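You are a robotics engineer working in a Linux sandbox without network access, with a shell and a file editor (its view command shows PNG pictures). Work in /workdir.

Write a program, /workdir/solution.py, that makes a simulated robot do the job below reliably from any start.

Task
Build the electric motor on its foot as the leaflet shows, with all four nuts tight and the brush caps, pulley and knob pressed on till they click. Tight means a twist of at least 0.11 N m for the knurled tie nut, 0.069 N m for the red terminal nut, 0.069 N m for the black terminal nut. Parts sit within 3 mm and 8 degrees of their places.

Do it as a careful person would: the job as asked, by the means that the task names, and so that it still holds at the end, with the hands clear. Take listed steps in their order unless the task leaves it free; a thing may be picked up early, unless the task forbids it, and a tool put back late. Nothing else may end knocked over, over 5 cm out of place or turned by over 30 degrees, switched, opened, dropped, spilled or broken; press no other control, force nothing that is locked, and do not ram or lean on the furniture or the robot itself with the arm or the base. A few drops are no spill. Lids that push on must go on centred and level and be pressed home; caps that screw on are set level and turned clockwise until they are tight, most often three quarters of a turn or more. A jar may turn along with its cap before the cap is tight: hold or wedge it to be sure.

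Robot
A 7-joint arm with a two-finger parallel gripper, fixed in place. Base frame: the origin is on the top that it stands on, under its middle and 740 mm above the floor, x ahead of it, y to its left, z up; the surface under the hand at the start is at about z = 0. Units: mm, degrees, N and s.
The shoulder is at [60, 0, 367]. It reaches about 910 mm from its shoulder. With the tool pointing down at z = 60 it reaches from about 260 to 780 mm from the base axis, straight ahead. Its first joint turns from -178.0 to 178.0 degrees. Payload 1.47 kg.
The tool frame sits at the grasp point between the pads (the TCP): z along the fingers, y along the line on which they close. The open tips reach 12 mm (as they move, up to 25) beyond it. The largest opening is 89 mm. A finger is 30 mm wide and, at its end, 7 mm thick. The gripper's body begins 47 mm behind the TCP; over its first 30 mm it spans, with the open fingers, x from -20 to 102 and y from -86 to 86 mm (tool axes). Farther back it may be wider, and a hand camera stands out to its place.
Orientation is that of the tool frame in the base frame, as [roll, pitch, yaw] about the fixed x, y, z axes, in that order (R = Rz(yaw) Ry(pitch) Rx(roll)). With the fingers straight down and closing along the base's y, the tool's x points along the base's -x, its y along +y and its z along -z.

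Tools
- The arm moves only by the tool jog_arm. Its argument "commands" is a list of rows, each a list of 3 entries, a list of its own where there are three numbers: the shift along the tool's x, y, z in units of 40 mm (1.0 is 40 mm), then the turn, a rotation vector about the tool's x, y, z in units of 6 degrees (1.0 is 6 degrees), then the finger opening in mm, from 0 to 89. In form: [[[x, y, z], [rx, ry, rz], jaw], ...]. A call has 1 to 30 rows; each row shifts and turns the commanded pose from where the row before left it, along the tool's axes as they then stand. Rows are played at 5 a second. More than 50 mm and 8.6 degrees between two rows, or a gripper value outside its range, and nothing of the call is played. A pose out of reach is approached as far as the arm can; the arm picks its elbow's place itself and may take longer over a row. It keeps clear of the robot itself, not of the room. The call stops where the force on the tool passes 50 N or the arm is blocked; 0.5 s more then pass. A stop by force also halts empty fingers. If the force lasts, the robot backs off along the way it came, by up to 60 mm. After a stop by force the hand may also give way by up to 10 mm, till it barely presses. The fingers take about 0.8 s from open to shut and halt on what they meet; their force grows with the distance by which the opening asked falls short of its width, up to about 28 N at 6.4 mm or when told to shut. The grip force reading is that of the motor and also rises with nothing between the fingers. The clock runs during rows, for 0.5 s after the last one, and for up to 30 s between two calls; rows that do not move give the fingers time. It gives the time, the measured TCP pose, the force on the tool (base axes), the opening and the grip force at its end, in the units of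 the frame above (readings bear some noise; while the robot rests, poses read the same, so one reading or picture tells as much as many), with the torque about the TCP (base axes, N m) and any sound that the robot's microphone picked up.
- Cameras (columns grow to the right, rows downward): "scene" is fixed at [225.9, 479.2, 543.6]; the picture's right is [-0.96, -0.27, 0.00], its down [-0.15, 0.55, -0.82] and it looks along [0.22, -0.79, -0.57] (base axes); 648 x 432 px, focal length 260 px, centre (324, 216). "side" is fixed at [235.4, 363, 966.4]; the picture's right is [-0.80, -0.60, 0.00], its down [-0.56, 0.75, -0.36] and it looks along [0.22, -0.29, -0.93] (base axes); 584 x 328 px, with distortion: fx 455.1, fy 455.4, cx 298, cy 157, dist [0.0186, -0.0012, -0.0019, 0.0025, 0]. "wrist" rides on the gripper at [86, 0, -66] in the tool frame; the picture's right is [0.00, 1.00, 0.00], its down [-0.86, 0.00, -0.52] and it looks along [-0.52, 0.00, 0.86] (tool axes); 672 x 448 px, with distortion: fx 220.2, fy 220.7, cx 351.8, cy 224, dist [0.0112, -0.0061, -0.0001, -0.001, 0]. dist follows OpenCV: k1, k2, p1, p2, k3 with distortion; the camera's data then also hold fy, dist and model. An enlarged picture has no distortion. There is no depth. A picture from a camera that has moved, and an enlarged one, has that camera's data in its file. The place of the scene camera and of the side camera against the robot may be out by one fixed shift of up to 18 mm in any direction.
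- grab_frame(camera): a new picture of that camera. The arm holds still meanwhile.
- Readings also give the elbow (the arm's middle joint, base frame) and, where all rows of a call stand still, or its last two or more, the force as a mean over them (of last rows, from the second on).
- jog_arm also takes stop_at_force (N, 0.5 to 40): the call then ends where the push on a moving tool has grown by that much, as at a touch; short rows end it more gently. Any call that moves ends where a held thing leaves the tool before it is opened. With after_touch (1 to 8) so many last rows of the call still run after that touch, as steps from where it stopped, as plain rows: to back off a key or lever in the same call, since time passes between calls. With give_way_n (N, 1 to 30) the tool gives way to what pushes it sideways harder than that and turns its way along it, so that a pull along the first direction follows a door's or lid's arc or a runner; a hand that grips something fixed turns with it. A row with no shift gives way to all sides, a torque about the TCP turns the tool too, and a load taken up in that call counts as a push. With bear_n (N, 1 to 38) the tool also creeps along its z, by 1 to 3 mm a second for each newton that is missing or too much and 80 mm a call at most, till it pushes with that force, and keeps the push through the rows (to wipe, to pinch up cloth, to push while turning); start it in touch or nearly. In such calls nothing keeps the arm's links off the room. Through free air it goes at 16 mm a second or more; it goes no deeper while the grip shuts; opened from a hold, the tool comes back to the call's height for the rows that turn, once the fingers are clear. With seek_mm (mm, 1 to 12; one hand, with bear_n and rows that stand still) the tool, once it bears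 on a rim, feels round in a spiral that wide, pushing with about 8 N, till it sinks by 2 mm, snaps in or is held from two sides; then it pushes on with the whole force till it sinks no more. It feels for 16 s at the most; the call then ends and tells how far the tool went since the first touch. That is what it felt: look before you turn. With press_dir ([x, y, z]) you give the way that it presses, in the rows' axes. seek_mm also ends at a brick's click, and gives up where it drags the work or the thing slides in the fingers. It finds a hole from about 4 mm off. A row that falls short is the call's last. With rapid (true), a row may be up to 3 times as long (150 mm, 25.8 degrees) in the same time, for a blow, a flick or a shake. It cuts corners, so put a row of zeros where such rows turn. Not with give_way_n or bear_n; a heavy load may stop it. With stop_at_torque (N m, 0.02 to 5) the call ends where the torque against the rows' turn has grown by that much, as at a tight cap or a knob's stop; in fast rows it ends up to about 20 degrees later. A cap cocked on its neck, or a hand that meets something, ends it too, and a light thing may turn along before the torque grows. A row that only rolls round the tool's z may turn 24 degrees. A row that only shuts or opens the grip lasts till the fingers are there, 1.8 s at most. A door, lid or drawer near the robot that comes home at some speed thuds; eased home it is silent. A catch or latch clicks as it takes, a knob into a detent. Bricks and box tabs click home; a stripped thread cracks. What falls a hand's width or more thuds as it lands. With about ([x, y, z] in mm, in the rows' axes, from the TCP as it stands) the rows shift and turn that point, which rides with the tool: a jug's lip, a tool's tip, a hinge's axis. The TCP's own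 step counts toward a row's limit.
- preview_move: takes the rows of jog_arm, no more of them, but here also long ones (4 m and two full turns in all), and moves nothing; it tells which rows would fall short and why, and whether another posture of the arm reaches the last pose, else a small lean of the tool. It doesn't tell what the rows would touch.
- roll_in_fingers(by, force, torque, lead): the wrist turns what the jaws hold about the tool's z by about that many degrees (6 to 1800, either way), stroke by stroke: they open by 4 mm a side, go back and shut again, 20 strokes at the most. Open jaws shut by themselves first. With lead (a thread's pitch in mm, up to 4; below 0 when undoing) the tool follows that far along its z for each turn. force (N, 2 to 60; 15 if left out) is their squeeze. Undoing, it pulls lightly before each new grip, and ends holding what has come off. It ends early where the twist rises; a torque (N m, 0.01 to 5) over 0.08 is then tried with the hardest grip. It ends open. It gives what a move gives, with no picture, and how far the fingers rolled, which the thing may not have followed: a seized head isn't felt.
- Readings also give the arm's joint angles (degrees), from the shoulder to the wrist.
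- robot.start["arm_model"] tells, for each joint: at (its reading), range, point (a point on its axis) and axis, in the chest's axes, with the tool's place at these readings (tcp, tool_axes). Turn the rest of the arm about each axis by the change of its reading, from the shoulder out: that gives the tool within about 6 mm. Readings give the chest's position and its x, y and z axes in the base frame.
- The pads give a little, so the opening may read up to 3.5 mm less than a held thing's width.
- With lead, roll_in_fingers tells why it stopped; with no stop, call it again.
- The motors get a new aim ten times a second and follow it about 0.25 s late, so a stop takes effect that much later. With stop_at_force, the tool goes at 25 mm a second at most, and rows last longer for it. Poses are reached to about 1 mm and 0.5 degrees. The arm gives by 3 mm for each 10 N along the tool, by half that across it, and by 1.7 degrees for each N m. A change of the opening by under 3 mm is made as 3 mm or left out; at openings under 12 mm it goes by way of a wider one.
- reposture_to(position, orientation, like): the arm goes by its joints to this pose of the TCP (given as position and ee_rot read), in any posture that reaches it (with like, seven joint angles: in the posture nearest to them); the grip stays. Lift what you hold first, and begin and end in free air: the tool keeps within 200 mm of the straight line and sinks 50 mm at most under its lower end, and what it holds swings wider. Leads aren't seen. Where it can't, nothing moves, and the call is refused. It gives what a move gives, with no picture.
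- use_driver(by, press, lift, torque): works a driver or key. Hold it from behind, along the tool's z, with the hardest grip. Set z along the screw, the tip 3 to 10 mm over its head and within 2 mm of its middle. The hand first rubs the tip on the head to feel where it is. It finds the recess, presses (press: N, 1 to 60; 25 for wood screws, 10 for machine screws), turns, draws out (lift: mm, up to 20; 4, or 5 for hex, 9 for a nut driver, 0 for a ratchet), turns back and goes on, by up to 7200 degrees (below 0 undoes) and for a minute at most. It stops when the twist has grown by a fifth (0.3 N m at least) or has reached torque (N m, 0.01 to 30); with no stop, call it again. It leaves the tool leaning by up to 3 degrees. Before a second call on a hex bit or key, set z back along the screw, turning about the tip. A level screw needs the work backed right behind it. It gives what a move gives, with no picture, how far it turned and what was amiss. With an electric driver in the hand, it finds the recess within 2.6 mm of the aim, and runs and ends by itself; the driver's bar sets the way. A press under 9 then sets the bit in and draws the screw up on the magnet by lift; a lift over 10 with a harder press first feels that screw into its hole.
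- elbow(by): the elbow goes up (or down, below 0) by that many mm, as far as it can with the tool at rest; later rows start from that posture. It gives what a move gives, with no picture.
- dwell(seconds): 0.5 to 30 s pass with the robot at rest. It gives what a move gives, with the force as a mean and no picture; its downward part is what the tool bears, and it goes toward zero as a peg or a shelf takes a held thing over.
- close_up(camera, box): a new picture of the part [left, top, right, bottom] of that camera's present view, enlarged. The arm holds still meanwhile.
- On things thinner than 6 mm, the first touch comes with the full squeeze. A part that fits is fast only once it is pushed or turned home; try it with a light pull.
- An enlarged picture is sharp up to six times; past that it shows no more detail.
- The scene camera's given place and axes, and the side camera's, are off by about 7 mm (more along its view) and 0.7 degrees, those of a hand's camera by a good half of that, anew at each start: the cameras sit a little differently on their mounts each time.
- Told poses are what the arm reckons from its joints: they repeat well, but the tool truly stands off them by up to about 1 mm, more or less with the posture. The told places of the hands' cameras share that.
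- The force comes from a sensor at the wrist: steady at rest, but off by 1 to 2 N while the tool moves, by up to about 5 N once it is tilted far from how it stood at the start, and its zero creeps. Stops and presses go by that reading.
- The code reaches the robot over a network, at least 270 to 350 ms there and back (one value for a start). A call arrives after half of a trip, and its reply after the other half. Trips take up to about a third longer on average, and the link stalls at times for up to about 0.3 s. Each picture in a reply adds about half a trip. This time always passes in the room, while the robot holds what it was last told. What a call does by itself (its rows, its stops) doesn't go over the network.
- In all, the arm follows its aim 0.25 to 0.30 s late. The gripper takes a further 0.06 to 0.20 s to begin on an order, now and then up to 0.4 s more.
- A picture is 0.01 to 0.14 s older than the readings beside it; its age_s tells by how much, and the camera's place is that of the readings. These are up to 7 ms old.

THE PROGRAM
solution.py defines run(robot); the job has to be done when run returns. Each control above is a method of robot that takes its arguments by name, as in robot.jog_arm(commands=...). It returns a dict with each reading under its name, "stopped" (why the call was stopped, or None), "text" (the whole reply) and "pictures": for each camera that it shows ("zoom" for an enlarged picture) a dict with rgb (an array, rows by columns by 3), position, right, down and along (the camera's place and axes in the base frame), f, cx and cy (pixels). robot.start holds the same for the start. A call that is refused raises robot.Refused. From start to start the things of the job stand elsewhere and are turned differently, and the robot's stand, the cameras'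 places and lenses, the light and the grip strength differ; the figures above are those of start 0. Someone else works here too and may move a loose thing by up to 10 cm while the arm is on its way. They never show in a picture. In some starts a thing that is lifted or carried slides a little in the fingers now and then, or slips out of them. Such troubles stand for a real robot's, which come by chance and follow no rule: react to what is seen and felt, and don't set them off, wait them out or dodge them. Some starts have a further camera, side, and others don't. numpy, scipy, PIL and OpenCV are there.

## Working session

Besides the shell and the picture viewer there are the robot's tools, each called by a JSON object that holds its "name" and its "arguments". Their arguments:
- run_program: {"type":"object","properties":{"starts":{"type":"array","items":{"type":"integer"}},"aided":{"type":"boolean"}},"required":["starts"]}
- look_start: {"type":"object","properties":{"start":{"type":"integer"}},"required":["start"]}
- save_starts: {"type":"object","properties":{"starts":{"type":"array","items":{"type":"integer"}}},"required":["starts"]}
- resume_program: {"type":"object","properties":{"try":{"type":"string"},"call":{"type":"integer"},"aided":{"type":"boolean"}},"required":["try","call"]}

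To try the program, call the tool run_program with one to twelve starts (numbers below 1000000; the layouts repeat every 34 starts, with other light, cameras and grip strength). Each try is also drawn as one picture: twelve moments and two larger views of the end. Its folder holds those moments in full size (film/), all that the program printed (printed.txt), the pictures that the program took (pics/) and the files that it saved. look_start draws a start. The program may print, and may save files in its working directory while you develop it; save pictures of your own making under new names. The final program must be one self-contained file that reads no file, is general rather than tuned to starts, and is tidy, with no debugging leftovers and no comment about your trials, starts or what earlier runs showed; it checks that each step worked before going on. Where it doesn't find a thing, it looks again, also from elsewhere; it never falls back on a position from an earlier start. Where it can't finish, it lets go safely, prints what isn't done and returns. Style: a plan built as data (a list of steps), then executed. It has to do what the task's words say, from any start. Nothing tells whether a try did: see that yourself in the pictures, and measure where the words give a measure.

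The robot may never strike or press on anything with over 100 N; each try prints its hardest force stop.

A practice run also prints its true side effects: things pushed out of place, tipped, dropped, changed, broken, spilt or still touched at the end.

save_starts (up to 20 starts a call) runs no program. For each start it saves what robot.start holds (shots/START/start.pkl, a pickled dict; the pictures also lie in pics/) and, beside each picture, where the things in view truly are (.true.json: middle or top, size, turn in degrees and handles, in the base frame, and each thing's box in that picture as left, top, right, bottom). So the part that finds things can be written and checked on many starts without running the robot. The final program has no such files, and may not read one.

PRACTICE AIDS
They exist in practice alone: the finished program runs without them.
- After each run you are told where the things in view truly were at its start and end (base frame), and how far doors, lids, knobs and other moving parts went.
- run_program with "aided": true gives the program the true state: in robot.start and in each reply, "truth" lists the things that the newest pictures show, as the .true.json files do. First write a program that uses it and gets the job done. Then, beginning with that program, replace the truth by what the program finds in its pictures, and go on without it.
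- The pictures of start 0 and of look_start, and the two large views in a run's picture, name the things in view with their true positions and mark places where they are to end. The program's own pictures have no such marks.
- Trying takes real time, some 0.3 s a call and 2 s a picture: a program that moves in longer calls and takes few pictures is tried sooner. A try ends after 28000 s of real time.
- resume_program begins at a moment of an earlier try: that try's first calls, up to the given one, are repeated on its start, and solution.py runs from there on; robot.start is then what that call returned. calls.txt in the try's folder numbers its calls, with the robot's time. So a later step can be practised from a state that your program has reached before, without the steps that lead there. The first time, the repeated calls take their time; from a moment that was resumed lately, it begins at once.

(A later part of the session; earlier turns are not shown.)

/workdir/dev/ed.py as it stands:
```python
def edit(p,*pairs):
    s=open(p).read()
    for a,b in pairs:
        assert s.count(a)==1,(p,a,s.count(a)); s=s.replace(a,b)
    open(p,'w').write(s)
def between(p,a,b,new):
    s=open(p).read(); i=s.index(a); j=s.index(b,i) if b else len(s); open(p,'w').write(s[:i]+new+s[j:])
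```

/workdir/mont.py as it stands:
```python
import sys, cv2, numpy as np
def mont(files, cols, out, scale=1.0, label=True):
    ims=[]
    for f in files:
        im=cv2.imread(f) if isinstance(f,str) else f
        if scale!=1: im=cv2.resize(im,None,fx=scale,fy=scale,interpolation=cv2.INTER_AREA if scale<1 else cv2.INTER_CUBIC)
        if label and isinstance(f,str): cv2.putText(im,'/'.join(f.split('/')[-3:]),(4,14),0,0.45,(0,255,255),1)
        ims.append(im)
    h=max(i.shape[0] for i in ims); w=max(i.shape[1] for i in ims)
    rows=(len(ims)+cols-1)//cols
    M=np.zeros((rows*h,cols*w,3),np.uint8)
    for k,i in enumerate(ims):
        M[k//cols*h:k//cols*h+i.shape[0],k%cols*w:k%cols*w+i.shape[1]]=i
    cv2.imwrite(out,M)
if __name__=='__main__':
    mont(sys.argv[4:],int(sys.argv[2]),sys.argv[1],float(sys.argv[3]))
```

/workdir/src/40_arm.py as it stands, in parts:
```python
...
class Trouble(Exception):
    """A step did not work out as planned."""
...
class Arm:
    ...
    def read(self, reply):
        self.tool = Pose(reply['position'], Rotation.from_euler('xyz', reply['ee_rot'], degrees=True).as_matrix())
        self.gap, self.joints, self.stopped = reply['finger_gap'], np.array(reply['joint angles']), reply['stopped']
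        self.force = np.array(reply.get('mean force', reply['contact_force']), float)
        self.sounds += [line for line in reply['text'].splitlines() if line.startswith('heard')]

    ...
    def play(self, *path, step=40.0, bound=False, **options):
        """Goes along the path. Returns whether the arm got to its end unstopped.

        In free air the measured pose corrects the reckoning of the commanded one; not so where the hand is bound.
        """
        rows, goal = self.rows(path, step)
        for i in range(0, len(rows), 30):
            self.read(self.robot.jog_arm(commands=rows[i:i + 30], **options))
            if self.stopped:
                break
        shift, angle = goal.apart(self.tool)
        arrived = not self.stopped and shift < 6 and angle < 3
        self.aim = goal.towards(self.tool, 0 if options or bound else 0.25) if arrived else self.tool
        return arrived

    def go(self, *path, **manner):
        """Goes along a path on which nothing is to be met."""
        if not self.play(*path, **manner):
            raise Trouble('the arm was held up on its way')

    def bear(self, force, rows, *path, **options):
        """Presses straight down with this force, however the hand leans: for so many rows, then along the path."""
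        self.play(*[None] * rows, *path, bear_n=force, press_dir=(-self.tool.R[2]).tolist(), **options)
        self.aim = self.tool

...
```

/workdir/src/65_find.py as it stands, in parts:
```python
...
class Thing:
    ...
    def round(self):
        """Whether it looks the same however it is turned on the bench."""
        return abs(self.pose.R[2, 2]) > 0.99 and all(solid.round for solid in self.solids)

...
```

```bash
cd /workdir && sed -n 1620,1900p solution.py
```

```text
def cleared(room, thing, hand):
    """The hand, raised out of whatever the thing rests on."""
    tool = thing.pose * hand
    depth = -room.around(tool(hand_around(thing.grip, OPEN_TO_TAKE)))
    return thing.pose.inverse() * tool.raised(depth + 0.3) if depth > 0 else hand


def plain_holds(room, thing):
    """Ways to take a thing that stands upright, as (drawback, tool's pose in the thing's frame), best first."""
    grip = thing.grip
    styles = [(0, 0), (0, 8), (0, -8)] + [(sign * lean, 0) for lean in (10, 20, 28, 36) for sign in (1, -1)]
    styles += [(0, 11), (0, -11), (45, 0), (-45, 0), (54, 0), (54, -2), (60, 0), (60, -2)]
    holds = []
    for lean, aside in styles:
        any_way = range(0, 360, 10 if lean < 50 else 4)
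        headings = any_way if grip.closing is None else (grip.closing - 90, grip.closing + 90)
        drawback = 0.5 * abs(lean) + 0.25 * abs(aside) + 12 * (abs(aside) > 8)
        holds += [(drawback, hand_on(grip, heading, lean, aside)) for heading in headings]
    if thing.kind == 'brush plate':
        holds = [(drawback, cleared(room, thing, hand)) for drawback, hand in holds]
    return [hold for hold in holds if touch_of(grip, hold[1]) > 1.5]


def pinches(room, thing):
    """Ways to take a thing that has fallen over, with the fingers closing level, as plain_holds gives them."""
    grip, up, holds = thing.grip, thing.pose.R[2], []
    if grip.closing is not None:
        closings = (grip.closing, grip.closing + 180)
    else:
        closings = range(0, 360, 20) if abs(up[2]) > 0.97 else (bearing(up) - 90, bearing(up) + 90)
    for closing in closings:
        across = spin(closing)[:, 0]
        if abs(up @ across) > 0.9:
            continue
        for lean in (0, 20, -20, -28, -35, 35, 45, 54, 60):
            along = turn(lean * across) @ unit((up @ across) * across - up)
            axes = np.stack([np.cross(across, along), across, along], 1)
            for aside in np.arange(-24, 24.1, 2):
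                hand = Pose([grip.x, 0, np.mean(grip.span)] - axes @ [aside, 0, tip_reach(grip.width) - 12], axes)
                hand = cleared(room, thing, hand)
                touch = touch_of(grip, hand)
                if touch > min(3.5, 0.6 * np.ptp(grip.span), 0.45 * grip.width):
                    holds.append((0.05 * abs(lean) + 40 / touch + 0.02 * abs(aside), hand))
    return sorted(holds, key=lambda hold: hold[0])


def holds_on(room, thing):
    """The ways to take a thing as it rests. One that has failed on it comes off worse; twice is enough."""
    holds = (plain_holds if thing.pose.lean < 15 else pinches)(room, thing)
    failures = [sum((thing.pose * hand).apart(tool)[1] < 15 for tool in thing.shunned) for _, hand in holds]
    return [(drawback + 25 * count, hand) for (drawback, hand), count in zip(holds, failures) if count < 2]


def awkwardness(linkage, room, tool, body):
    """How cramped, twisted or stretched the arm is at a pose; infinite where it can't be."""
    twist, slack = abs(linkage.twist_of(tool)), min(linkage.slack(tool) + linkage.slack(tool.raised(25)))
    if twist > TWIST_LIMIT or slack < -3 or tool.lean < 115:
        return np.inf
    strain = max(twist - 100, 0) / 10 + twist / 200 + max(20 - slack, 0) ** 2 / 30
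    return CRAMP.get(room.around(tool(body)), np.inf) + strain


def takeable(linkage, room, thing, hand):
    """Whether the hand can get there, and would touch the thing with its pads alone."""
    opened = thing.grip.width + OPEN_TO_TAKE
    for narrowest, rise in ((thing.grip.width + 1, 0), (opened, 5), (opened, 10)):
        points, boxes = hand.inside(skin_of(thing.kind) - rise * thing.pose.R[2]), hand_boxes(opened, narrowest)
        if any(((points > low + 1) & (points < high - 1)).all(1).any() for low, high in boxes):
            return False
    return approachable(linkage, room, thing.pose * hand, hand_around(thing.grip, OPEN_TO_TAKE))


def turned_poses(kind, pose):
    """The poses in which a part looks as it does in this one."""
    yaws = range(0, 360, 10) if GRIPS[kind].closing is None else (0,) if kind == 'field core' else (0, 180)
    return [pose * flat(0, 0, 0, yaw) for yaw in yaws]


def easiest_goal(linkage, room, grip, hand, goals):
    """Of the part's goal poses, the one that suits this hold best, after its awkwardness."""
    body = hand_around(grip, OPEN_TO_LEAVE)
    costs = [awkwardness(linkage, room, goal * hand, body) for goal in goals]
    for i in np.argsort(costs):
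        if np.isfinite(costs[i]) and linkage.posture(goals[i] * hand) is not None:
            return costs[i], goals[i]
    return np.inf, None


def choose_hold(linkage, room, thing, holds, goals):
    """The hold that serves best to take a thing and to set it at one of the goals; None if none does."""
    body, best, best_hand, tried = hand_around(thing.grip, OPEN_TO_TAKE), np.inf, None, {}
    for drawback, hand in holds:
        cost = drawback + awkwardness(linkage, room, thing.pose * hand, body) if drawback < best else np.inf
        if cost < best:
            in_hand = hand.inverse()
            style = tuple(vec(in_hand.p, in_hand.R[:, 2], in_hand.R[:, 0] * (thing.grip.closing is not None)).round(1))
            if style not in tried:
                tried[style] = easiest_goal(linkage, room, thing.grip, hand, goals)[0]
            if cost + tried[style] < best and takeable(linkage, room, thing, hand):
                best, best_hand = cost + tried[style], hand
    return best_hand


def parking_spots(linkage, room, thing):
    """A few roomy spots of the bench within the arm's easy reach."""
    skin = skin_of(thing.kind)
    reach = np.linalg.norm((skin - skin.mean(0))[:, :2], axis=1).max()
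    spots, clear = room.free_spots(reach + 14)
    costs = (np.abs(np.linalg.norm((spots - linkage.shoulder)[:, :2], axis=1) - 470) / 40
             - np.minimum(clear - reach, 60) / 8 + np.linalg.norm(spots - thing.middle, axis=1) / 100)
    chosen = []
    for spot in spots[np.argsort(costs)]:
        if len(chosen) < 8 and all(np.linalg.norm(spot - other) > 50 for other in chosen):
            chosen.append(spot)
    return chosen


def set_down(part, hand, tilt):
    """How the held part comes down on the bench, tilted about the fingers' line: its pose and the fall that is left."""
    rests = [resting(part.kind, way * tilt * hand.R[:, 1]) for way in (1, -1)]
    rest = max(rests, key=lambda rest: (rest * hand).lean)
    fall = max(0.8 - (rest * hand)(hand_around(part.grip, OPEN_TO_LEAVE))[:, 2].min(), 0)
    return rest.shifted(vec(-rest(skin_of(part.kind).mean(0))[:2], fall)), fall


def come_to_rest(kind, pose):
    """Where a part ends that is let go just over the bench."""
    skin = pose(skin_of(kind))
    lowest = skin[skin[:, 2].argmin()]
    tipping = turn(pose.lean * (pose.lean < 80) * unit(np.cross(pose.R[:, 2], UP)))
    return Pose(vec(lowest[:2], 0) + tipping @ (pose.p - lowest), tipping @ pose.R)


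def parkings(linkage, room, part, hand, tilt, spots):
    """The poses in which the hand can leave a part at one of the spots, the easiest first."""
    rest, body = set_down(part, hand, tilt)[0], hand_around(part.grip, OPEN_TO_TAKE)
    for spot in spots:
        poses = [flat(*spot, yaw) * rest for yaw in range(0, 360, 15)]
        costs = [awkwardness(linkage, room, pose * hand, body) for pose in poses]
        for i in np.argsort(costs):
            if costs[i] < 12 and approachable(linkage, room, poses[i] * hand, body):
                yield poses[i]


def choose_parking(linkage, room, thing, goals, tilt, detours):
    """A hold on a thing and a pose on the bench, tilted so, from which it can be taken on; None if there is none."""
    holds, body = holds_on(room, thing), hand_around(thing.grip, OPEN_TO_TAKE)
    falls = [set_down(thing, hand, tilt)[1] for _, hand in holds]
    ranked = [(drawback + 1.5 * fall + awkwardness(linkage, room, thing.pose * hand, body), hand)
              for (drawback, hand), fall in zip(holds, falls) if fall < min(8, 0.55 * thing.grip.width)]
    hands = (hand for cost, hand in sorted(ranked, key=lambda hold: hold[0])
             if np.isfinite(cost) and takeable(linkage, room, thing, hand))
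    spots = parking_spots(linkage, room, thing)
    for hand in islice(hands, 4):
        for pose in islice(parkings(linkage, room, thing, hand, tilt, spots), 30):
            parked = Thing(thing.kind, come_to_rest(thing.kind, pose))
            if choose_move(linkage, room, parked, goals, 0 if parked.upright else detours):
                return hand, pose
    return None


def choose_move(linkage, room, thing, goals, detours=3):
    """Sets a thing's grip and gives the hold, with the pose in which to park it first (None: straight to a goal).

    A fallen thing is parked upright or, where that is too much for one move, on its side so that the next one can do.
    """
    kind, thing.grip = thing.kind, GRIPS[thing.kind]
    if thing.pose.lean < 6 or kind in ('armature', 'carbon brush'):
        hand = choose_hold(linkage, room, thing, holds_on(room, thing), goals)
        if hand:
            return hand, None
    for count, tilt in enumerate(SLANTS.get(kind, (0, 90))[:detours]):
        if thing.upright and tilt or kind == 'armature' and not thing.upright and not tilt:
            continue
        for thing.grip in [GRIPS[kind]] + SPARE_GRIPS.get(kind, []) * (tilt != 90):
            move = choose_parking(linkage, room, thing, goals, tilt, count)
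            if move:
                return move
    return None


def choose_stroke(linkage, room, grip, pose):
    """The poses of the longest clockwise stroke that the hand has room for around a nut."""
    body, best, outward = hand_around(grip, OPEN_TO_LEAVE), (0, None), linkage.bearing_of(pose.p)
    for aside in (0, 8, -8):
        hands = [Pose(pose.p) * hand_on(grip, outward + twist, 0, aside) for twist in range(135, -136, -5)]
        margins = np.array([room.around(hand(body)) for hand in hands])
        for margin, worth in ((3, 1.0), (1.5, 0.6)):
            for span, in ndimage.find_objects(ndimage.label(margins >= margin)[0]):
                first = int(np.clip(len(hands) // 2 - 18, span.start, max(span.start, span.stop - 37)))
                stroke = hands[first:min(span.stop, first + 37)]
                merit = min(len(stroke), 20) * worth * (0.6 if aside else 1) + 0.01 * len(stroke)
                if merit > best[0] and len(stroke) > 4:
                    best = merit, stroke
    if best[1] is None:
        raise Trouble('there is no room to turn it')
    return best[1]


def fingertips_on(top, heading, aside=0, across=0, lean=0, roll=0):
    """The tool's pose with this spot of the shut finger tips on a point."""
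    axes = pointing_down(heading) @ turn([roll, lean, 0])
    return Pose(top - axes @ [aside, across, tip_reach(0)], axes)


def choose_push(linkage, room, top):
    """The pose in which the shut finger tips rest on this point."""
    tools = [fingertips_on(top, heading, aside) for aside in (0, 8, -8) for heading in range(0, 360, 10)]
    costs = [awkwardness(linkage, room, tool, hand_points(0, 0)) + np.linalg.norm((tool.p - top)[:2]) / 4
             for tool in tools]
    if np.isinf(min(costs)):
        raise Trouble('there is no room to press it')
    return tools[int(np.argmin(costs))]


def sliding_tools(linkage, room, thing):
    """The poses in which the shut finger tips can rest on a thing's middle or ends, the easiest first."""
    skin = thing.pose(skin_of(thing.kind))
    crest = skin[skin[:, 2] > skin[:, 2].max() - 3.5]
    middle = vec(crest[:, :2].mean(0), crest[:, 2].max())
    reach = 0.7 * (crest[np.argmax(np.linalg.norm(crest - middle, axis=1))] - middle) * [1, 1, 0]
    spots = [(aside, across, 0, 0) for aside in (0, 8, -8, 13, -13) for across in (0, 4, -4)]
    spots += [(-16 * np.sign(lean), 0, lean, 0) for lean in (20, -20, 40, -40)]
    spots += [(0, 6 * np.sign(roll), 0, roll) for roll in (20, -20, 45, -45)]
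    tools = [(np.abs(spot) @ [0.5, 1, 1, 1] + 8 * abs(end), fingertips_on(middle + end * reach, heading, *spot))
             for end in (0, 1, -1) for spot in spots for heading in range(0, 360, 15)]
    tools = [(drawback + awkwardness(linkage, room, tool, hand_points(0, 0)), tool) for drawback, tool in tools]
    return [tool for cost, tool in sorted(tools, key=lambda entry: entry[0]) if np.isfinite(cost)]


def choose_slide(linkage, room, thing, goals):
    """A pose with the shut finger tips on a hemmed-in thing, and the shift that brings it to where it can be taken."""
    skin, body, slides = thing.pose(skin_of(thing.kind)), hand_points(0, 0), []
    for shift in with_z(np.vstack([ring(length, 24) for length in (20, 40)]), 0):
        shifts = spread(0.2, 1, 0.2)[:, None] * shift
        margins = [room.around(skin + part, -2.5) for part in shifts]
        if min(margins) >= 0:
            rolling = np.linalg.norm(np.cross(thing.pose.R[:, 2], unit(shift))) * (abs(thing.pose.R[2, 2]) < 0.7)
            slides.append((20 * rolling - sum(margins), shifts))
    tools = sliding_tools(linkage, room, thing)[:60]
    for _, shifts in sorted(slides, key=lambda slide: slide[0])[:8]:
        tool = next((tool for tool in tools if room.along(map(tool.shifted, shifts), body) >= 0
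                     and approachable(linkage, room, tool, body)), None)
        if tool and choose_move(linkage, room, Thing(thing.kind, thing.pose.shifted(shifts[-1])), goals):
            return tool, shifts[-1]
    raise Trouble('there is no room to take it')


# ---------------------------------------------------------------- the handwork

class Fitter:
    """Carries out the steps of the plan."""

    TRIES = 12

    def __init__(self, arm, bench):
        self.arm, self.bench, self.linkage = arm, bench, arm.linkage
        self.held, self.in_hand, self.misfits = None, None, 0

    def carry_out(self, step):
        part = None
        self.arm.sounds.clear()
        for _ in range(self.TRIES):
            try:
                if part not in self.bench.built:
                    part = self.set_part(step)
                if step.torque or step.click:
                    (self.screw if step.torque else self.press)(step, part)
                return
            except (Trouble, self.arm.robot.Refused) as trouble:
                print(f'The {step.part}: {trouble}.')
                self.withdraw(step)
        raise Trouble(f'the {step.part} could not be fitted')

    def goals(self, step):
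        return turned_poses(step.part, self.bench.foot * flat(*step.at, step.rest))

    def set_part(self, step):
        """Fetches a part, by way of the bench if it has to be turned up, and sets it at its place."""
        bench = self.bench
        if self.held and (self.misfits > 1 or self.held.grip != GRIPS[step.part]):
```

```bash
cd /workdir && sed -n 1900,2190p solution.py
```

```text
        if self.held and (self.misfits > 1 or self.held.grip != GRIPS[step.part]):
            self.put_aside()
        for _ in range(5):
            if self.held:
                return self.insert(step)
            thing = bench.locate(step.part)
            if self.sits(step, thing, step.rest):
                bench.take(thing)
                bench.built.append(thing)
                return thing
            move = choose_move(self.linkage, bench.room(thing), thing, self.goals(step))
            if not move:
                self.slide_out(thing, self.goals(step))
                continue
            hand, parking = move
            self.pick(thing, hand)
            if parking:
                self.park(parking)
        raise Trouble('it cannot be turned up')

    def touch(self, tool):
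        """Brings the shut finger tips down on what is at this pose. Returns whether they met something."""
        arm = self.arm
        travel(arm, self.bench.room(), tool.raised(25), 0)
        if arm.play(tool.raised(5), None, step=4, stop_at_force=6):
            arm.play(tool.raised(-4), None, step=1, stop_at_force=4)
        return bool(arm.stopped)

    def slide_out(self, thing, goals):
        """Draws a thing into the open under the shut finger tips."""
        arm, bench = self.arm, self.bench
        bench.doubt(thing)
        tool, shift = choose_slide(self.linkage, bench.room(thing), thing, goals)
        if self.touch(tool):
            arm.bear(4, 5, arm.aim.shifted(shift), None, step=2)
            thing.pose, thing.shunned = thing.pose.shifted(shift), []
        arm.back_off(20)

    def clear_of(self, thing, tool):
        """Poses up from the tool's till the open fingers are well above the thing."""
        body = hand_around(thing.grip, OPEN_TO_TAKE)
        rise = max(35, thing.pose(skin_of(thing.kind))[:, 2].max() - tool(body)[:, 2].min() + 10)
        return way_up(self.linkage, self.bench.room(thing), tool, tool.p[2] + rise, body)

    def pick(self, thing, hand):
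        arm, bench, width = self.arm, self.bench, thing.grip.width
        travel(arm, bench.room(), self.clear_of(thing, thing.pose * hand)[-1], width + OPEN_TO_TAKE)
        turning = 0 if thing.round else 5
        fit = bench.fit(thing, [bench.picture_of(thing, 30)], [3, 3, 0, 0, 0, turning], 4)
        if fit.support < 0.35:
            bench.doubt(thing)
            raise Trouble('it is not where it was')
        thing.pose = fit.pose
        try:
            self.close_on(thing, thing.pose * hand)
        except Trouble:
            thing.shunned.append(thing.pose * hand)
            bench.doubt(thing)
            raise
        thing.pose = bench.fit(thing, [bench.picture_of(thing)], [1, 1, 0, 0, 0, turning], 1.5).pose
        bench.take(thing)
        self.held, self.in_hand, self.misfits = thing, arm.tool.inverse() * thing.pose, 0
        if not arm.play(arm.aim.raised(12), step=4, stop_at_force=15):
            raise Trouble('it does not come up with the hand')

    def close_on(self, thing, tool):
        """Lowers the open fingers around a thing and shuts them. Where the thing lies low, they feel for the ground."""
        arm, width = self.arm, thing.grip.width
        way = self.clear_of(thing, tool)[::-1]
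        feeling = self.bench.room(thing).around(tool(hand_around(thing.grip, OPEN_TO_TAKE)), 1.0) < 0
        stretch = max(tip_reach(width) - tip_reach(width + OPEN_TO_TAKE), 0) * -tool.R[2, 2]
        arm.go(way[0], None)
        if arm.play(*way[1:], tool.raised(3 * feeling), None, step=4, stop_at_force=6) and feeling:
            arm.play(tool.raised(-2 - stretch), None, step=0.7, stop_at_force=3)
        if not arm.stopped:
            arm.settle(tool, 0.6)
        elif arm.tool.p[2] < tool.p[2] + 1.8:
            arm.back_off(0.6 + stretch)
        else:
            raise Trouble('the fingers met something')
        if tool.apart(arm.tool)[0] > 6:
            raise Trouble('the hand does not get to it')
        arm.go(max(width - 8, 0), None, bound=True)
        if abs(arm.gap - width) > 2.5:
            raise Trouble('the fingers did not close on it')

    def carry(self, pose):
        """Brings the held part to this pose, then looks whether it has slid down in the fingers and allows for it."""
        arm, bench, part = self.arm, self.bench, self.held
        travel(arm, bench.room(), pose * self.in_hand.inverse(), load=self.in_hand(skin_of(part.kind)))
        part.pose = arm.tool * self.in_hand
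        rise, clarity = bench.gauge(part, bench.picture_of(part, 40), -16, 3)
        if clarity > 0.4 and rise < -1.9:
            self.in_hand = arm.tool.inverse() * part.pose.raised(rise)

    def let_go(self, pose):
        """Opens the fingers and draws them away from the part, which is then expected at this pose."""
        arm, part = self.arm, self.held
        arm.go(arm.gap + OPEN_TO_LEAVE, None, bound=True)
        self.held, part.pose, part.unsure, part.shunned = None, pose, True, []
        self.bench.loose.append(part)
        arm.go(*self.clear_of(part, arm.aim), None, step=12)

    def park(self, pose):
        """Sets the held part down on the bench."""
        arm, kind = self.arm, self.held.kind
        self.carry(pose.raised(22))
        tool, fall = pose * self.in_hand.inverse(), pose(skin_of(kind))[:, 2].min()
        if arm.play(tool.raised(4), None, step=3, stop_at_force=5):
            arm.play(tool.raised(-fall - 3), None, step=0.7, stop_at_force=3)
        self.mind_hold()
        arm.back_off(0.5)
        self.let_go(come_to_rest(kind, pose))

    def put_aside(self):
        part, hand, room = self.held, self.in_hand.inverse(), self.bench.room()
        tilt = min((0, 90, 180), key=lambda tilt: set_down(part, hand, tilt)[1])
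        pose = next(parkings(self.linkage, room, part, hand, tilt, parking_spots(self.linkage, room, part)), None)
        if pose is None:
            raise Trouble('there is no room to set it down')
        self.park(pose)

    def holding(self):
        return self.held and abs(self.arm.gap - self.held.grip.width) < 2.5

    def mind_hold(self):
        if not self.holding():
            raise Trouble('it slipped out of the fingers')

    def insert(self, step):
        arm, bench, part = self.arm, self.bench, self.held
        self.misfits += 1
        goal = easiest_goal(self.linkage, bench.room(), part.grip, self.in_hand.inverse(), self.goals(step))[1]
        if goal is None:
            raise Trouble('the hand has no room at its place')
        way_in = step.entry - step.rest
        self.carry(goal.raised(way_in + 20))
        tool, first = goal * self.in_hand.inverse(), np.zeros(3)
        if part.kind == 'brush plate':
            shaft = next(thing for thing in bench.built if thing.kind == 'armature')
            first = vec((shaft.pose([0, 0, 86]) - goal.p)[:2], 0)
        if arm.play(tool.shifted(first).raised(way_in + 4), None, step=4, stop_at_force=6):
            arm.settle(tool.shifted(first).raised(way_in + 4))
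        if first.any():
            self.thread(tool.p[2] + way_in - 6, 2.5, 0)
            arm.go(tool.raised(way_in - 8), step=1, bound=True)
        fastened = step.torque or step.click
        self.thread(tool.p[2], min(2.5, 0.6 * way_in), 1.5 if fastened or step.rest == step.seat else 0)
        self.let_go(goal)
        bench.take(part)
        bench.built.append(part)
        self.check(step, part, step.rest if fastened else step.seat)
        return part

    def thread(self, height, short, beyond):
        """Lowers the held part till the tool is at most this short of the height. Where it stops, it feels round."""
        arm = self.arm
        for seek in (2, 3, 4, None):
            arm.play(arm.aim.at_height(height - beyond), None, step=1, stop_at_force=4)
            self.mind_hold()
            if arm.tool.p[2] < height + short:
                return
            if seek:
                arm.bear(4, 3, seek_mm=seek)
        raise Trouble('it does not go on')

    def sits(self, step, thing, highest):
        *at, height = self.bench.foot.inside(thing.pose.p)
        return thing.pose.lean < 6 and np.hypot(*np.subtract(at, step.at)) < 2 and step.seat - 2 < height < highest + 2

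    def check(self, step, part, height):
        """Looks whether the part sits at its place and height, from several sides if one picture leaves doubt."""
        bench = self.bench
        part.pose, part.unsure = part.pose.at_height(height), False
        view = bench.picture_of(part, 30)
        if part.kind == 'armature':
            part.pose = bench.fit(part, [view], [0.3, 0.3, 0.3, 3, 3, 0], 4).pose
        rise, clarity = bench.gauge(part, view, -5, 10)
        if clarity > 0.3 and abs(rise) < 2:
            return
        due = part.pose
        if bench.examine(part) and self.sits(step, part, height):
            part.pose = due
            return
        bench.built.remove(part)
        bench.loose.append(part)
        part.unsure = True
        raise Trouble('it does not sit at its place')

    def screw(self, step, nut):
        arm, bench, opening = self.arm, self.bench, nut.grip.width + OPEN_TO_LEAVE
        stroke = choose_stroke(self.linkage, bench.room(nut), nut.grip, nut.pose.at_height(step.seat))
        travel(arm, bench.room(), stroke[0].raised(25), opening)
        if not arm.play(stroke[0], None, step=4, stop_at_force=6):
            raise Trouble('the fingers met something')
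        tight = self.tighten(nut.grip.width, stroke, step.torque)
        arm.go(opening, arm.aim.raised(30), None, step=12)
        self.check(step, nut, step.seat)
        if not tight:
            raise Trouble('it does not get tight')

    def tighten(self, width, stroke, torque):
        """Turns a nut down till two strokes in a row end at the torque, firms it up slowly and tries it once more."""
        arm, creep = self.arm, [stroke[0].towards(stroke[4], share) for share in spread(0.06, 1, 0.06)]
        stages = [(stroke[1::2], torque), (stroke[1:], torque), *[(creep, 1.35 * torque)] * 2, (stroke[1:], torque)]
        turned, stage = 0, 0
        while stage < len(stages) and turned < 4000:
            arm.go(0, None, bound=True)
            if abs(arm.gap - width) > 2.5:
                break
            path, limit = stages[stage]
            arm.play(*path, stop_at_torque=limit)
            stage = stage + 1 if arm.stopped or path is creep else 0
            reached = int(np.argmin([hand.apart(arm.tool)[1] for hand in stroke]))
            turned += 5 * max(reached, 1)
            arm.go(width + OPEN_TO_LEAVE, *stroke[:reached][::-2], stroke[0])
        return stage == len(stages)

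    def clicked(self):
        return any('snap' in sound for sound in self.arm.sounds)

    def press(self, step, part):
        """Presses on the part's top with the shut finger tips, harder and harder, till it clicks."""
        arm, bench = self.arm, self.bench
        tool = choose_push(self.linkage, bench.room(part), part.pose([0, 0, skin_of(part.kind)[:, 2].max()]))
        for force in (12, 18, 24, 30, 36) if self.touch(tool) else ():
            if not self.clicked():
                arm.bear(force, 8)
        arm.back_off(20)
        arm.go(part.grip.width + OPEN_TO_LEAVE, None)
        self.check(step, part, step.seat)
        if not self.clicked():
            raise Trouble('it does not click')

    def withdraw(self, step=None):
        """Takes the hand up and away from its work, with the part if it still holds one that comes along."""
        arm, bench = self.arm, self.bench
        arm.play(None, None, bound=True)
        if self.holding():
            arm.play(arm.aim.raised(15), None, step=3, stop_at_force=15)
        if self.held and (arm.stopped or not self.holding()):
            self.lose(step)
        if not self.held and arm.jaw < arm.gap - 1:
            arm.play(arm.gap + OPEN_TO_LEAVE, None, bound=True)
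        body = hand_points(round(arm.gap), round(arm.gap))
        arm.play(*way_up(self.linkage, bench.room(), arm.tool, max(arm.tool.p[2] + 20, 180), body), None, step=12)
        if self.held and not self.holding():
            self.lose(step)

    def lose(self, step):
        """Notes where the part that has left the hand may be: stuck, down its pin, back in its block or nearby."""
        part, self.held, home = self.held, None, self.bench.taken[-1]
        part.pose, part.unsure = self.arm.tool * self.in_hand, True
        if abs(self.arm.gap - part.grip.width) < 2.5:
            self.bench.loose.append(part)
        elif step and np.linalg.norm((part.pose.p - self.goals(step)[0].p)[:2]) < 4:
            part.pose = part.pose.at_height(step.rest)
            self.bench.loose.append(part)
        elif in_block(home) and np.linalg.norm((part.pose.p - home.pose.p)[:2]) < 30:
            part.pose = home.pose
            self.bench.loose.append(part)
        else:
            self.bench.miss(part.pose.p)

    def finish(self):
        """Leaves the hand empty and clear of everything."""
        try:
            if self.held:
                self.put_aside()
        except Trouble as trouble:
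            print(f'The part in the hand: {trouble}.')
        self.withdraw()


def run(robot):
    arm, fitter, done = Arm(robot), None, 0
    try:
        fitter = Fitter(arm, Bench(arm, Eye(robot, arm)))
        for step in PLAN:
            fitter.carry_out(step)
            done += 1
        print('The motor is built.')
    except (Trouble, robot.Refused) as trouble:
        print(f'Stopped, as {trouble}. Not done: {", ".join(step.part for step in PLAN[done:])}.')
    if fitter:
        fitter.finish()
```

```bash
cd /workdir && ls runs | tail -30 | tr '\n' ' '; echo; cat dev/hooks.py | head -80; for f in runs/04[0-9]_*/calls_full.txt; do grep -o "stopped[^|]*" $f; done | sed 's/[0-9.]\+/N/g' | cut -c1-200 | sort | uniq -c | sort -rn | head -20
```

```text
041_start172 041_start173 041_start174 041_start175 041_start176 041_start177 042_start174 043_start174 044_start174 045_start174 046_start178 046_start179 046_start180 046_start181 046_start182 046_start183 047_start183 048_start179 049_start130 049_start156 049_start182 049_start183 050_start184 050_start185 050_start186 050_start187 050_start188 050_start189 050_start190 050_start191 
# dev hooks: log to trace.txt, overlays to o/, states for resuming
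import traceback
_T=open('trace.txt','w'); _S={}
def tr(*a):
    print('#%d t%d'%(_S['spy'].n,_S['spy'].t),*[np.round(x,2) if isinstance(x,(float,np.floating,np.ndarray)) else x for x in a],file=_T); _T.flush()
def hook(cls,name,before=None,after=None):
    f=getattr(cls,name) if cls else globals()[name]
    def g(*a,**k):
        if before: before(*a,**k)
        r=f(*a,**k)
        if after: after(r,*a,**k)
        return r
    if cls: setattr(cls,name,g)
    else: globals()[name]=g
import sys
def _fit(r,b,thing,views,freedom,reach):
    who=sys._getframe(2).f_code.co_name
    if who=='appraise': return
    note('%s_%s'%(thing.kind,who),views[0],[(r.pose,thing.solids)])
    tr('  fit',who,'o%03d'%note.n,'sup',r.support,'n',r.seen,'d',r.pose.p-thing.pose.p,turn_of(r.pose.R@thing.pose.R.T))
hook(Bench,'fit',after=_fit)
def _gauge(r,b,thing,view,lo,hi):
    views=[view]
    who=sys._getframe(2).f_code.co_name
    note('%s_%s'%(thing.kind,who),views[0],[(thing.pose.raised(r[0]),thing.solids)])
    tr('  gauge',who,thing.kind,'o%03d'%note.n,'rise',float(r[0]),'clarity',float(r[1]),'SLIDE' if who=='carry' and r[0]<-1.9 and r[1]>.4 else '')
hook(Bench,'gauge',after=_gauge)
def _around(r,b,thing): _S['around']=r
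hook(Bench,'pictures_around',after=_around)
def _ex0(b,thing): _S['ex']=thing.pose
def _examine(r,b,thing):
    if not _S['around']: return tr('  EXAMINE no views',thing.kind)
    vs=_S['around']; sh=appraise(thing,vs,b.screens(thing))
    for v in vs: note('%s_examine'%thing.kind,v,[(thing.pose,thing.solids)]); pass
    tr('  EXAMINE',thing.kind,r,'o%03d'%note.n,'views',len(vs),'clarity',float(sh.clarity),'at',b.foot.inside(thing.pose.p),'lean',thing.pose.lean,'was',b.foot.inside(_S['ex'].p),_S['ex'].lean,'paint',float(paint_match(thing,vs,b.colour)))
    with open('examine_%03d.pkl'%note.n,'wb') as o: _P(o).dump(dict(views=vs,thing=thing,guess=_S['ex'],screens=b.screens(thing),colour=b.colour,foot=b.foot))
hook(Bench,'examine',before=_ex0,after=_examine)
def _move(r,linkage,room,thing,goals,tilts=None):
    if tilts is not None: return
    hand,park=r or (None,None)
    if hand is not None:
        t=thing.pose*hand; tr('  grip',thing.kind,'at',room.foot.inside(thing.pose.p).round(),'tilt',round(thing.pose.lean),'lean',round(180-hand.lean),'world',round(180-t.lean),'twist',round(linkage.twist_of(t)),'margin',room.around(t(hand_around(thing.grip,OPEN_TO_TAKE))),'touch',touch_of(thing.grip,hand),*(['PARK',room.foot.inside(park.p).round(),'tilt',round(park.lean),'fall',float(park(skin_of(thing.kind))[:,2].min())] if park else []))
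    else: tr('  grip none',thing.kind,room.foot.inside(thing.pose.p).round())
hook(None,'choose_move',after=_move)
hook(None,'choose_stroke',after=lambda r,*a:tr('  stroke',5*(len(r)-1)))
def _play(r,arm,*path,**o):
    f=_S.get('fitter')
    if arm.stopped and 'stop_at_torque' not in o or 'bear_n' in o or not r and not arm.stopped or o.get('stop_at_force') in (3,4):
        tr('   play',{k:v for k,v in o.items() if k not in('press_dir','step','bound')},'part',f.bench.foot.inside((arm.tool*f.in_hand).p) if f and f.held else f.bench.foot.inside(arm.tool.p) if f else '','F',arm.force,'gap',arm.gap,str(arm.stopped)[:28],arm.sounds[-1:] or '')
hook(Arm,'play',after=_play)
def _step(f,step):
    _S['fitter']=f; i=PLAN.index(step); tr('STEP',i,step.part,'sounds',f.arm.sounds or '')
    with open(f'state_{i}.pkl','wb') as o: _P(o).dump(dict(f=f,n=_S['spy'].n,i=i))
class _P(pickle.Pickler):
    def persistent_id(s,o):
        if o is _S['spy']: return 'robot'
        if isinstance(o,type) and o.__module__==Pose.__module__: return 'cls:'+o.__name__
    def reducer_override(s,o):
        if isinstance(o,View): pass
        return NotImplemented
hook(Fitter,'carry_out',before=_step)
def _trouble(s,*a): Exception.__init__(s,*a); f=_S.get('fitter'); tr('TROUBLE',*a,'in',*[sys._getframe(i).f_code.co_name for i in (1,2,3)],*([f.bench.foot.inside(f.arm.tool.p).round(),f.arm.gap,f.arm.stopped] if f else []))
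Trouble.__init__=_trouble
def _stock(r,b,m):
    tr('stock missing',b.missing(),'low',[(t.kind,b.foot.inside(t.pose.p).round().tolist(),round(t.pose.lean)) for t in b.loose if t.unsure])
    _S['stock']=_S.get('stock',0)+1
    for v in m.views: pass
    with open('stock_%d.pkl'%_S['stock'],'wb') as o: _P(o).dump(dict(foot=b.foot,colour=b.colour,mount=b.eye.mount,views=[(v.told.p,v.centre,v.screens) for v in m.views],loose=b.loose,built=b.built))
hook(Bench,'take_stock',after=_stock)
_run=run
def run(robot):
    _S['spy']=spy=Spy(robot)
    if RESUME:
        d=load_state(RESUME,spy); f=d['f']; arm=f.arm; _S['fitter']=f
        if 'EXTRA' in globals(): return EXTRA(f)
        for step in PLAN[d['i']:]: f.carry_out(step)
        return
    _run(spy)
RESUME=None
    431 stopped in row N: the force on the tool changed by as much as was asked; the commanded pose now lies on the row's line, as far along as the tool got
     91 stopped in row N: it sank and bears again, or is held from two sides; the commanded pose is now the measured one
     37 stopped in row N: the torque grew by the amount asked; the commanded pose is now the measured one
      4 stopped in row N: the held thing left the tool; the commanded pose is now the measured one
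      3 stopped: the held thing left the tool; the commanded pose is now the measured one
```

```bash
cd /workdir && ls runs/050_start190/pics | tail -12; cat dev/common.py | head -60
```

```text
851_zoom.json
851_zoom.png
856_zoom.json
856_zoom.png
862_zoom.json
862_zoom.png
986_zoom.json
986_zoom.png
990_zoom.json
990_zoom.png
996_zoom.json
996_zoom.png
import pickle, os, time, json, glob
np.set_printoptions(precision=2,suppress=True,linewidth=200)
class Spy:
    """logs calls; counts them"""
    Refused=None
    def __init__(s,robot,n=0): s.r=robot; s.start=robot.start; s.Refused=robot.Refused; s.n=n; s.t=0; s.log=open('calls_full.txt','w')
    def __getattr__(s,name):
        f=getattr(s.r,name)
        def g(**k):
            r=f(**k); s.n+=1; s.t=r.get('time',s.t)
            s.log.write('#%d %s %s\n'%(s.n,name,{a:(b if a!='commands' else len(b)) for a,b in k.items()}))
            if 'position' in r: s.log.write('   '+' | '.join(l for l in r['text'].split('\n') if not l.startswith('chest') and not l.startswith('truth'))[:900]+'\n')
            s.log.flush(); return r
        return g
def save_state(name,spy,**objs):
    class P(pickle.Pickler):
        def persistent_id(s,o):
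            if o is spy: return 'robot'
            if isinstance(o,type) and o.__module__==Pose.__module__: return 'cls:'+o.__name__
    with open(f'state_{name}.pkl','wb') as f: P(f).dump(dict(objs,n=spy.n))
    print('STATE',name,'call',spy.n)
def load_state(path,spy):
    class U(pickle.Unpickler):
        def persistent_load(s,p): return spy if p=='robot' else globals()[p[4:]]
    d=U(open(path,'rb')).load(); spy.n=d['n']; return d
def note(tag,view,items=()):
    im=view.rgb[:,:,::-1].copy()
    for it in items:
        pts,n=view.edges(it[1],it[0],1.0)
        for u in view.project(it[0](pts)): cv2.circle(im,tuple(np.round(u*8).astype(int)),7,it[2] if len(it)>2 else (0,255,0),-1,cv2.LINE_AA,3)
    note.n=getattr(note,'n',0)+1; os.makedirs('o',exist_ok=True); cv2.imwrite('o/%03d_%s.jpg'%(note.n,tag.replace(' ','_')),im)
```

```bash
cd /workdir && grep -h "TROUBLE" runs/04[6-9]_*/trace.txt | cut -c1-220 | head -12; python3 - <<'P'
import pickle,glob,json,numpy as np
print(open('/workdir/dev/lib.py').read()[:1500])
f=pickle.load(open('/workdir/dev/feet.pkl','rb')); print(type(f), list(f.items())[:3] if isinstance(f,dict) else f[:3])
print(len(glob.glob('/workdir/shots/*')), glob.glob('/workdir/shots/0/pics/*'))
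P
```

```text
#252 t479 TROUBLE the way is blocked in plan_route travel carry [154.  87.  42.] 48.0 None
#255 t487 TROUBLE the hand has no room at its place in insert set_part carry_out [154.  87. 180.] 48.0 None
#258 t492 TROUBLE the hand has no room at its place in insert set_part carry_out [152.  88. 214.] 48.0 None
#338 t701 TROUBLE it does not go on in thread insert set_part [ 0. -0. 83.] 48.8 stopped in row 3: the force on the tool changed by as much as was asked; the commanded pose now lies on the row's line, as far along as the
#358 t762 TROUBLE it does not go on in thread insert set_part [ 0. -0. 83.] 48.0 stopped in row 3: the force on the tool changed by as much as was asked; the commanded pose now lies on the row's line, as far along as the
#424 t911 TROUBLE it does not sit at its place in check insert set_part [  0.  -0. 126.] 40.5 None
#462 t1032 TROUBLE it does not go on in thread insert set_part [ 0. -1. 84.] 48.0 stopped in row 4: the force on the tool changed by as much as was asked; the commanded pose now lies on the row's line, as far along as th
#483 t1089 TROUBLE it does not go on in thread insert set_part [ 0. -0. 84.] 48.0 stopped in row 4: the force on the tool changed by as much as was asked; the commanded pose now lies on the row's line, as far along as th
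#533 t1218 TROUBLE it does not go on in thread insert set_part [-0. -0. 84.] 48.0 stopped in row 4: the force on the tool changed by as much as was asked; the commanded pose now lies on the row's line, as far along as th
#551 t1285 TROUBLE it does not go on in thread insert set_part [-0. -0. 84.] 48.0 stopped in row 4: the force on the tool changed by as much as was asked; the commanded pose now lies on the row's line, as far along as th
#599 t1411 TROUBLE it does not go on in thread insert set_part [ 1. -1. 84.] 48.0 stopped in row 4: the force on the tool changed by as much as was asked; the commanded pose now lies on the row's line, as far along as th
#618 t1474 TROUBLE it does not go on in thread insert set_part [ 1. -1. 84.] 48.0 stopped in row 4: the force on the tool changed by as much as was asked; the commanded pose now lies on the row's line, as far along as th
import glob, pickle, sys, os
sys.path.insert(0,'/workdir')
for _f in sorted(glob.glob('/workdir/src/[0-8]*.py')): exec(compile(open(_f).read(),_f,'exec'))
from mont import mont
def overlay(view, items, up=1, color=(0,255,0), crop=None):
    im=cv2.resize(view.rgb,None,fx=up,fy=up,interpolation=cv2.INTER_CUBIC)[:,:,::-1].copy()
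    for it in items:
        pose,solids=it[:2]
        pts,n=view.edges(solids,pose,1.0 if up*view.scale(pose.p)>4 else 2.0)
        for u in (view.project(pose(pts))+.5)*up-.5: cv2.circle(im,tuple(np.round(u*8).astype(int)),5,it[2] if len(it)>2 else color,-1,cv2.LINE_AA,3)
    if crop is not None:
        u=((view.project(crop[0])+.5)*up).astype(int); h=crop[1]; im=cv2.copyMakeBorder(im,h,h,h,h,0)[max(0,u[1]):max(0,u[1])+2*h,max(0,u[0]):max(0,u[0])+2*h]
    return im
def ortho(view,pose,half,res,step=5):
    gx=np.arange(-half[0],half[0]+1e-6,res); gy=np.arange(half[1],-half[1]-1e-6,-res); X,Y=np.meshgrid(gx,gy)
    im=view.sample(view.project(pose(np.stack([X,Y,0*X],-1))))[:,:,::-1].copy()
    if step:
      for x in np.arange(-(half[0]//step)*step,half[0],step):
        u=int(round((x+half[0])/res)); im[::4,u]=(0,255,255) if x else (0,0,255); cv2.putText(im,'%d'%x,(u+1,10),0,.35,(255,255,0),1)
      for y in np.arange(-(half[1]//step)*step,half[1],step):
        v=min(int(round((half[1]-y)/res)),im.shape[0]-1); im[v,::4]=(0,255,255) if y else (0,0,255); cv2.putText(im,'%d'%y,(1,v-1),0,.35,(255,255,0),1)
    return im
def shape_fit(views, make, x0, r
<class 'dict'> [(0, (array([495.,  81.,   0.]), array([[-0.7193398 ,  0.69465837,  0.        ],
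       [-0.69465837, -0.7193398 ,  0.        ],
       [ 0.        ,  0.        ,  1.        ]]))), (1, (array([ 435., -153.,    0.]), array([[1., 0., 0.],
       [0., 1., 0.],
       [0., 0., 1.]]))), (2, (array([ 558., -132.,    0.]), array([[ 0.66913061,  0.74314483,  0.        ],
       [-0.74314483,  0.66913061,  0.        ],
       [ 0.        ,  0.        ,  1.        ]])))]
34 ['/workdir/shots/0/pics/000_wrist.true.json', '/workdir/shots/0/pics/000_scene.png', '/workdir/shots/0/pics/000_side.true.json', '/workdir/shots/0/pics/000_wrist.json', '/workdir/shots/0/pics/000_scene.json', '/workdir/shots/0/pics/000_scene.true.json', '/workdir/shots/0/pics/000_wrist.png', '/workdir/shots/0/pics/000_side.json', '/workdir/shots/0/pics/000_side.png']
```

```bash
cd /workdir && python3 - <<'P'
import pickle,glob,json,numpy as np
f=pickle.load(open('/workdir/dev/feet.pkl','rb'))
t=json.load(open('/workdir/shots/0/pics/000_scene.true.json')); print(str(t)[:400])
allp=[]
for k,(p,R) in sorted(f.items()):
    pts={}
    for fn in glob.glob(f'/workdir/shots/{k}/pics/*.true.json'):
        t=json.load(open(fn)); t=t if isinstance(t,list) else t.get('things',t)
        for e in t:
            m=e.get('middle') or e.get('top')
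            if m: pts[(e['name'],tuple(np.round(m)))]=(np.array(m)-p)@R
    a=np.array(list(pts.values())); allp.append(a)
    print(k,p[:2],round(np.degrees(np.arctan2(R[1,0],R[0,0]))),len(a),'x',a[:,0].min().round(),a[:,0].max().round(),'y',a[:,1].min().round(),a[:,1].max().round())
P
```

```text
{'time_s': 0.0, 'things': [{'name': 'steel spacer', 'centre': [511.0, 187.0, 6.0], 'size': [14.0, 14.0, 12.0], 'yaw': -116.0, 'tilt': 0, 'foot_top_z': [0.0, 12.0], 'box': [226, 318, 234, 326]}, {'name': 'brass spacer', 'centre': [315.0, 92.0, 8.0], 'size': [14.0, 14.0, 16.0], 'yaw': 31.0, 'tilt': 0, 'foot_top_z': [0.0, 16.0], 'box': [323, 303, 329, 312]}, {'name': 'steel spacer', 'centre': [393.0,Traceback (most recent call last):
  File "<stdin>", line 13, in <module>
IndexError: too many indices for array: array is 1-dimensional, but 2 were indexed
```

```bash
cd /workdir && python3 - <<'P'
import pickle,glob,json,numpy as np
f=pickle.load(open('/workdir/dev/feet.pkl','rb'))
for k,(p,R) in sorted(f.items()):
    pts={}
    for fn in glob.glob(f'/workdir/shots/{k}/pics/*.true.json'):
        for e in json.load(open(fn))['things']:
            m=e.get('centre')
            if m: pts[(e['name'],tuple(np.round(m)))]=(np.array(m)-p)@R
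    a=np.array(list(pts.values()))
    print(k,p[:2],round(np.degrees(np.arctan2(R[1,0],R[0,0]))),len(a),'x',a[:,0].min().round(),a[:,0].max().round(),'y',a[:,1].min().round(),a[:,1].max().round())
P
```

```text
0 [495.  81.] -136 16 x -279.0 337.0 y -223.0 128.0
1 [ 435. -153.] 0 16 x -424.0 288.0 y -171.0 147.0
2 [ 558. -132.] -48 16 x -337.0 265.0 y -272.0 154.0
3 [297. 408.] -88 16 x -304.0 283.0 y -227.0 170.0
4 [453. 306.] 0 16 x -445.0 269.0 y -251.0 100.0
5 [504.  81.] -136 16 x -325.0 306.0 y -206.0 122.0
6 [501. 300.] 0 16 x -396.0 273.0 y -237.0 179.0
7 [435. 243.] 0 16 x -276.0 285.0 y -274.0 167.0
8 [495. 246.] 0 16 x -356.0 286.0 y -217.0 236.0
9 [507. 240.] 0 16 x -218.0 189.0 y -232.0 175.0
10 [492.  66.] -136 16 x -241.0 267.0 y -249.0 114.0
11 [501. 312.] 0 16 x -281.0 194.0 y -265.0 151.0
12 [ 498. -135.] -48 16 x -331.0 264.0 y -262.0 137.0
13 [402. 249.] 0 16 x -303.0 163.0 y -267.0 222.0
14 [441. 291.] 0 16 x -389.0 255.0 y -245.0 174.0
15 [489. 306.] 0 16 x -401.0 175.0 y -208.0 112.0
16 [492. 150.] -136 16 x -314.0 277.0 y -254.0 190.0
17 [495. 126.] -136 16 x -327.0 298.0 y -243.0 134.0
18 [504. 294.] 0 16 x -368.0 270.0 y -226.0 186.0
19 [495. 288.] 0 16 x -396.0 291.0 y -117.0 147.0
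20 [405. 297.] 0 16 x -402.0 246.0 y -247.0 178.0
21 [447. 300.] 0 16 x -163.0 241.0 y -248.0 140.0
22 [465. 303.] 0 16 x -239.0 275.0 y -240.0 159.0
23 [399. 249.] 0 16 x -334.0 272.0 y -230.0 167.0
24 [441. 312.] 0 16 x -226.0 237.0 y -224.0 156.0
25 [483. 150.] -136 16 x -271.0 266.0 y -186.0 229.0
26 [492.  78.] -136 16 x -373.0 279.0 y -149.0 158.0
27 [ 312. -459.] -88 16 x -293.0 307.0 y -242.0 133.0
28 [297. 303.] -88 16 x -395.0 275.0 y -192.0 140.0
29 [ 444. -240.] 176 16 x -327.0 317.0 y -223.0 177.0
30 [495. 291.] 0 16 x -305.0 293.0 y -232.0 150.0
31 [495.  78.] -136 16 x -382.0 296.0 y -192.0 135.0
32 [ 231. -450.] -88 16 x -376.0 238.0 y -196.0 135.0
33 [390. 198.] 0 16 x -341.0 280.0 y -222.0 218.0
```

```bash
cd /workdir && python3 - <<'P'
exec(open('/workdir/dev/ed.py').read())
edit('src/40_arm.py',
("""        if not self.play(*path, **manner):
            raise Trouble('the arm was held up on its way')
""","""        if not self.play(*path, **manner):
            raise self.hindrance()

    def hindrance(self):
        \"\"\"The trouble that tells why the last move did not get to its end.\"\"\"
        return Trouble(f"the arm {(self.stopped or 'fell short').split(';')[0]}")
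"""),
("""        if self.stopped:
            raise Trouble('the arm was held up on its way')
""","""        if self.stopped:
            raise self.hindrance()
"""))
P
cat dev.sh; ./dev.sh; grep -n "hindrance" solution.py
```

```text
#!/bin/bash
# dev build: full program + hooks (+ extra files)
cd /workdir && ./build.sh src/90_main.py dev/common.py dev/hooks.py "$@"
2303 solution.py
721:            raise self.hindrance()
723:    def hindrance(self):
758:            raise self.hindrance()
```

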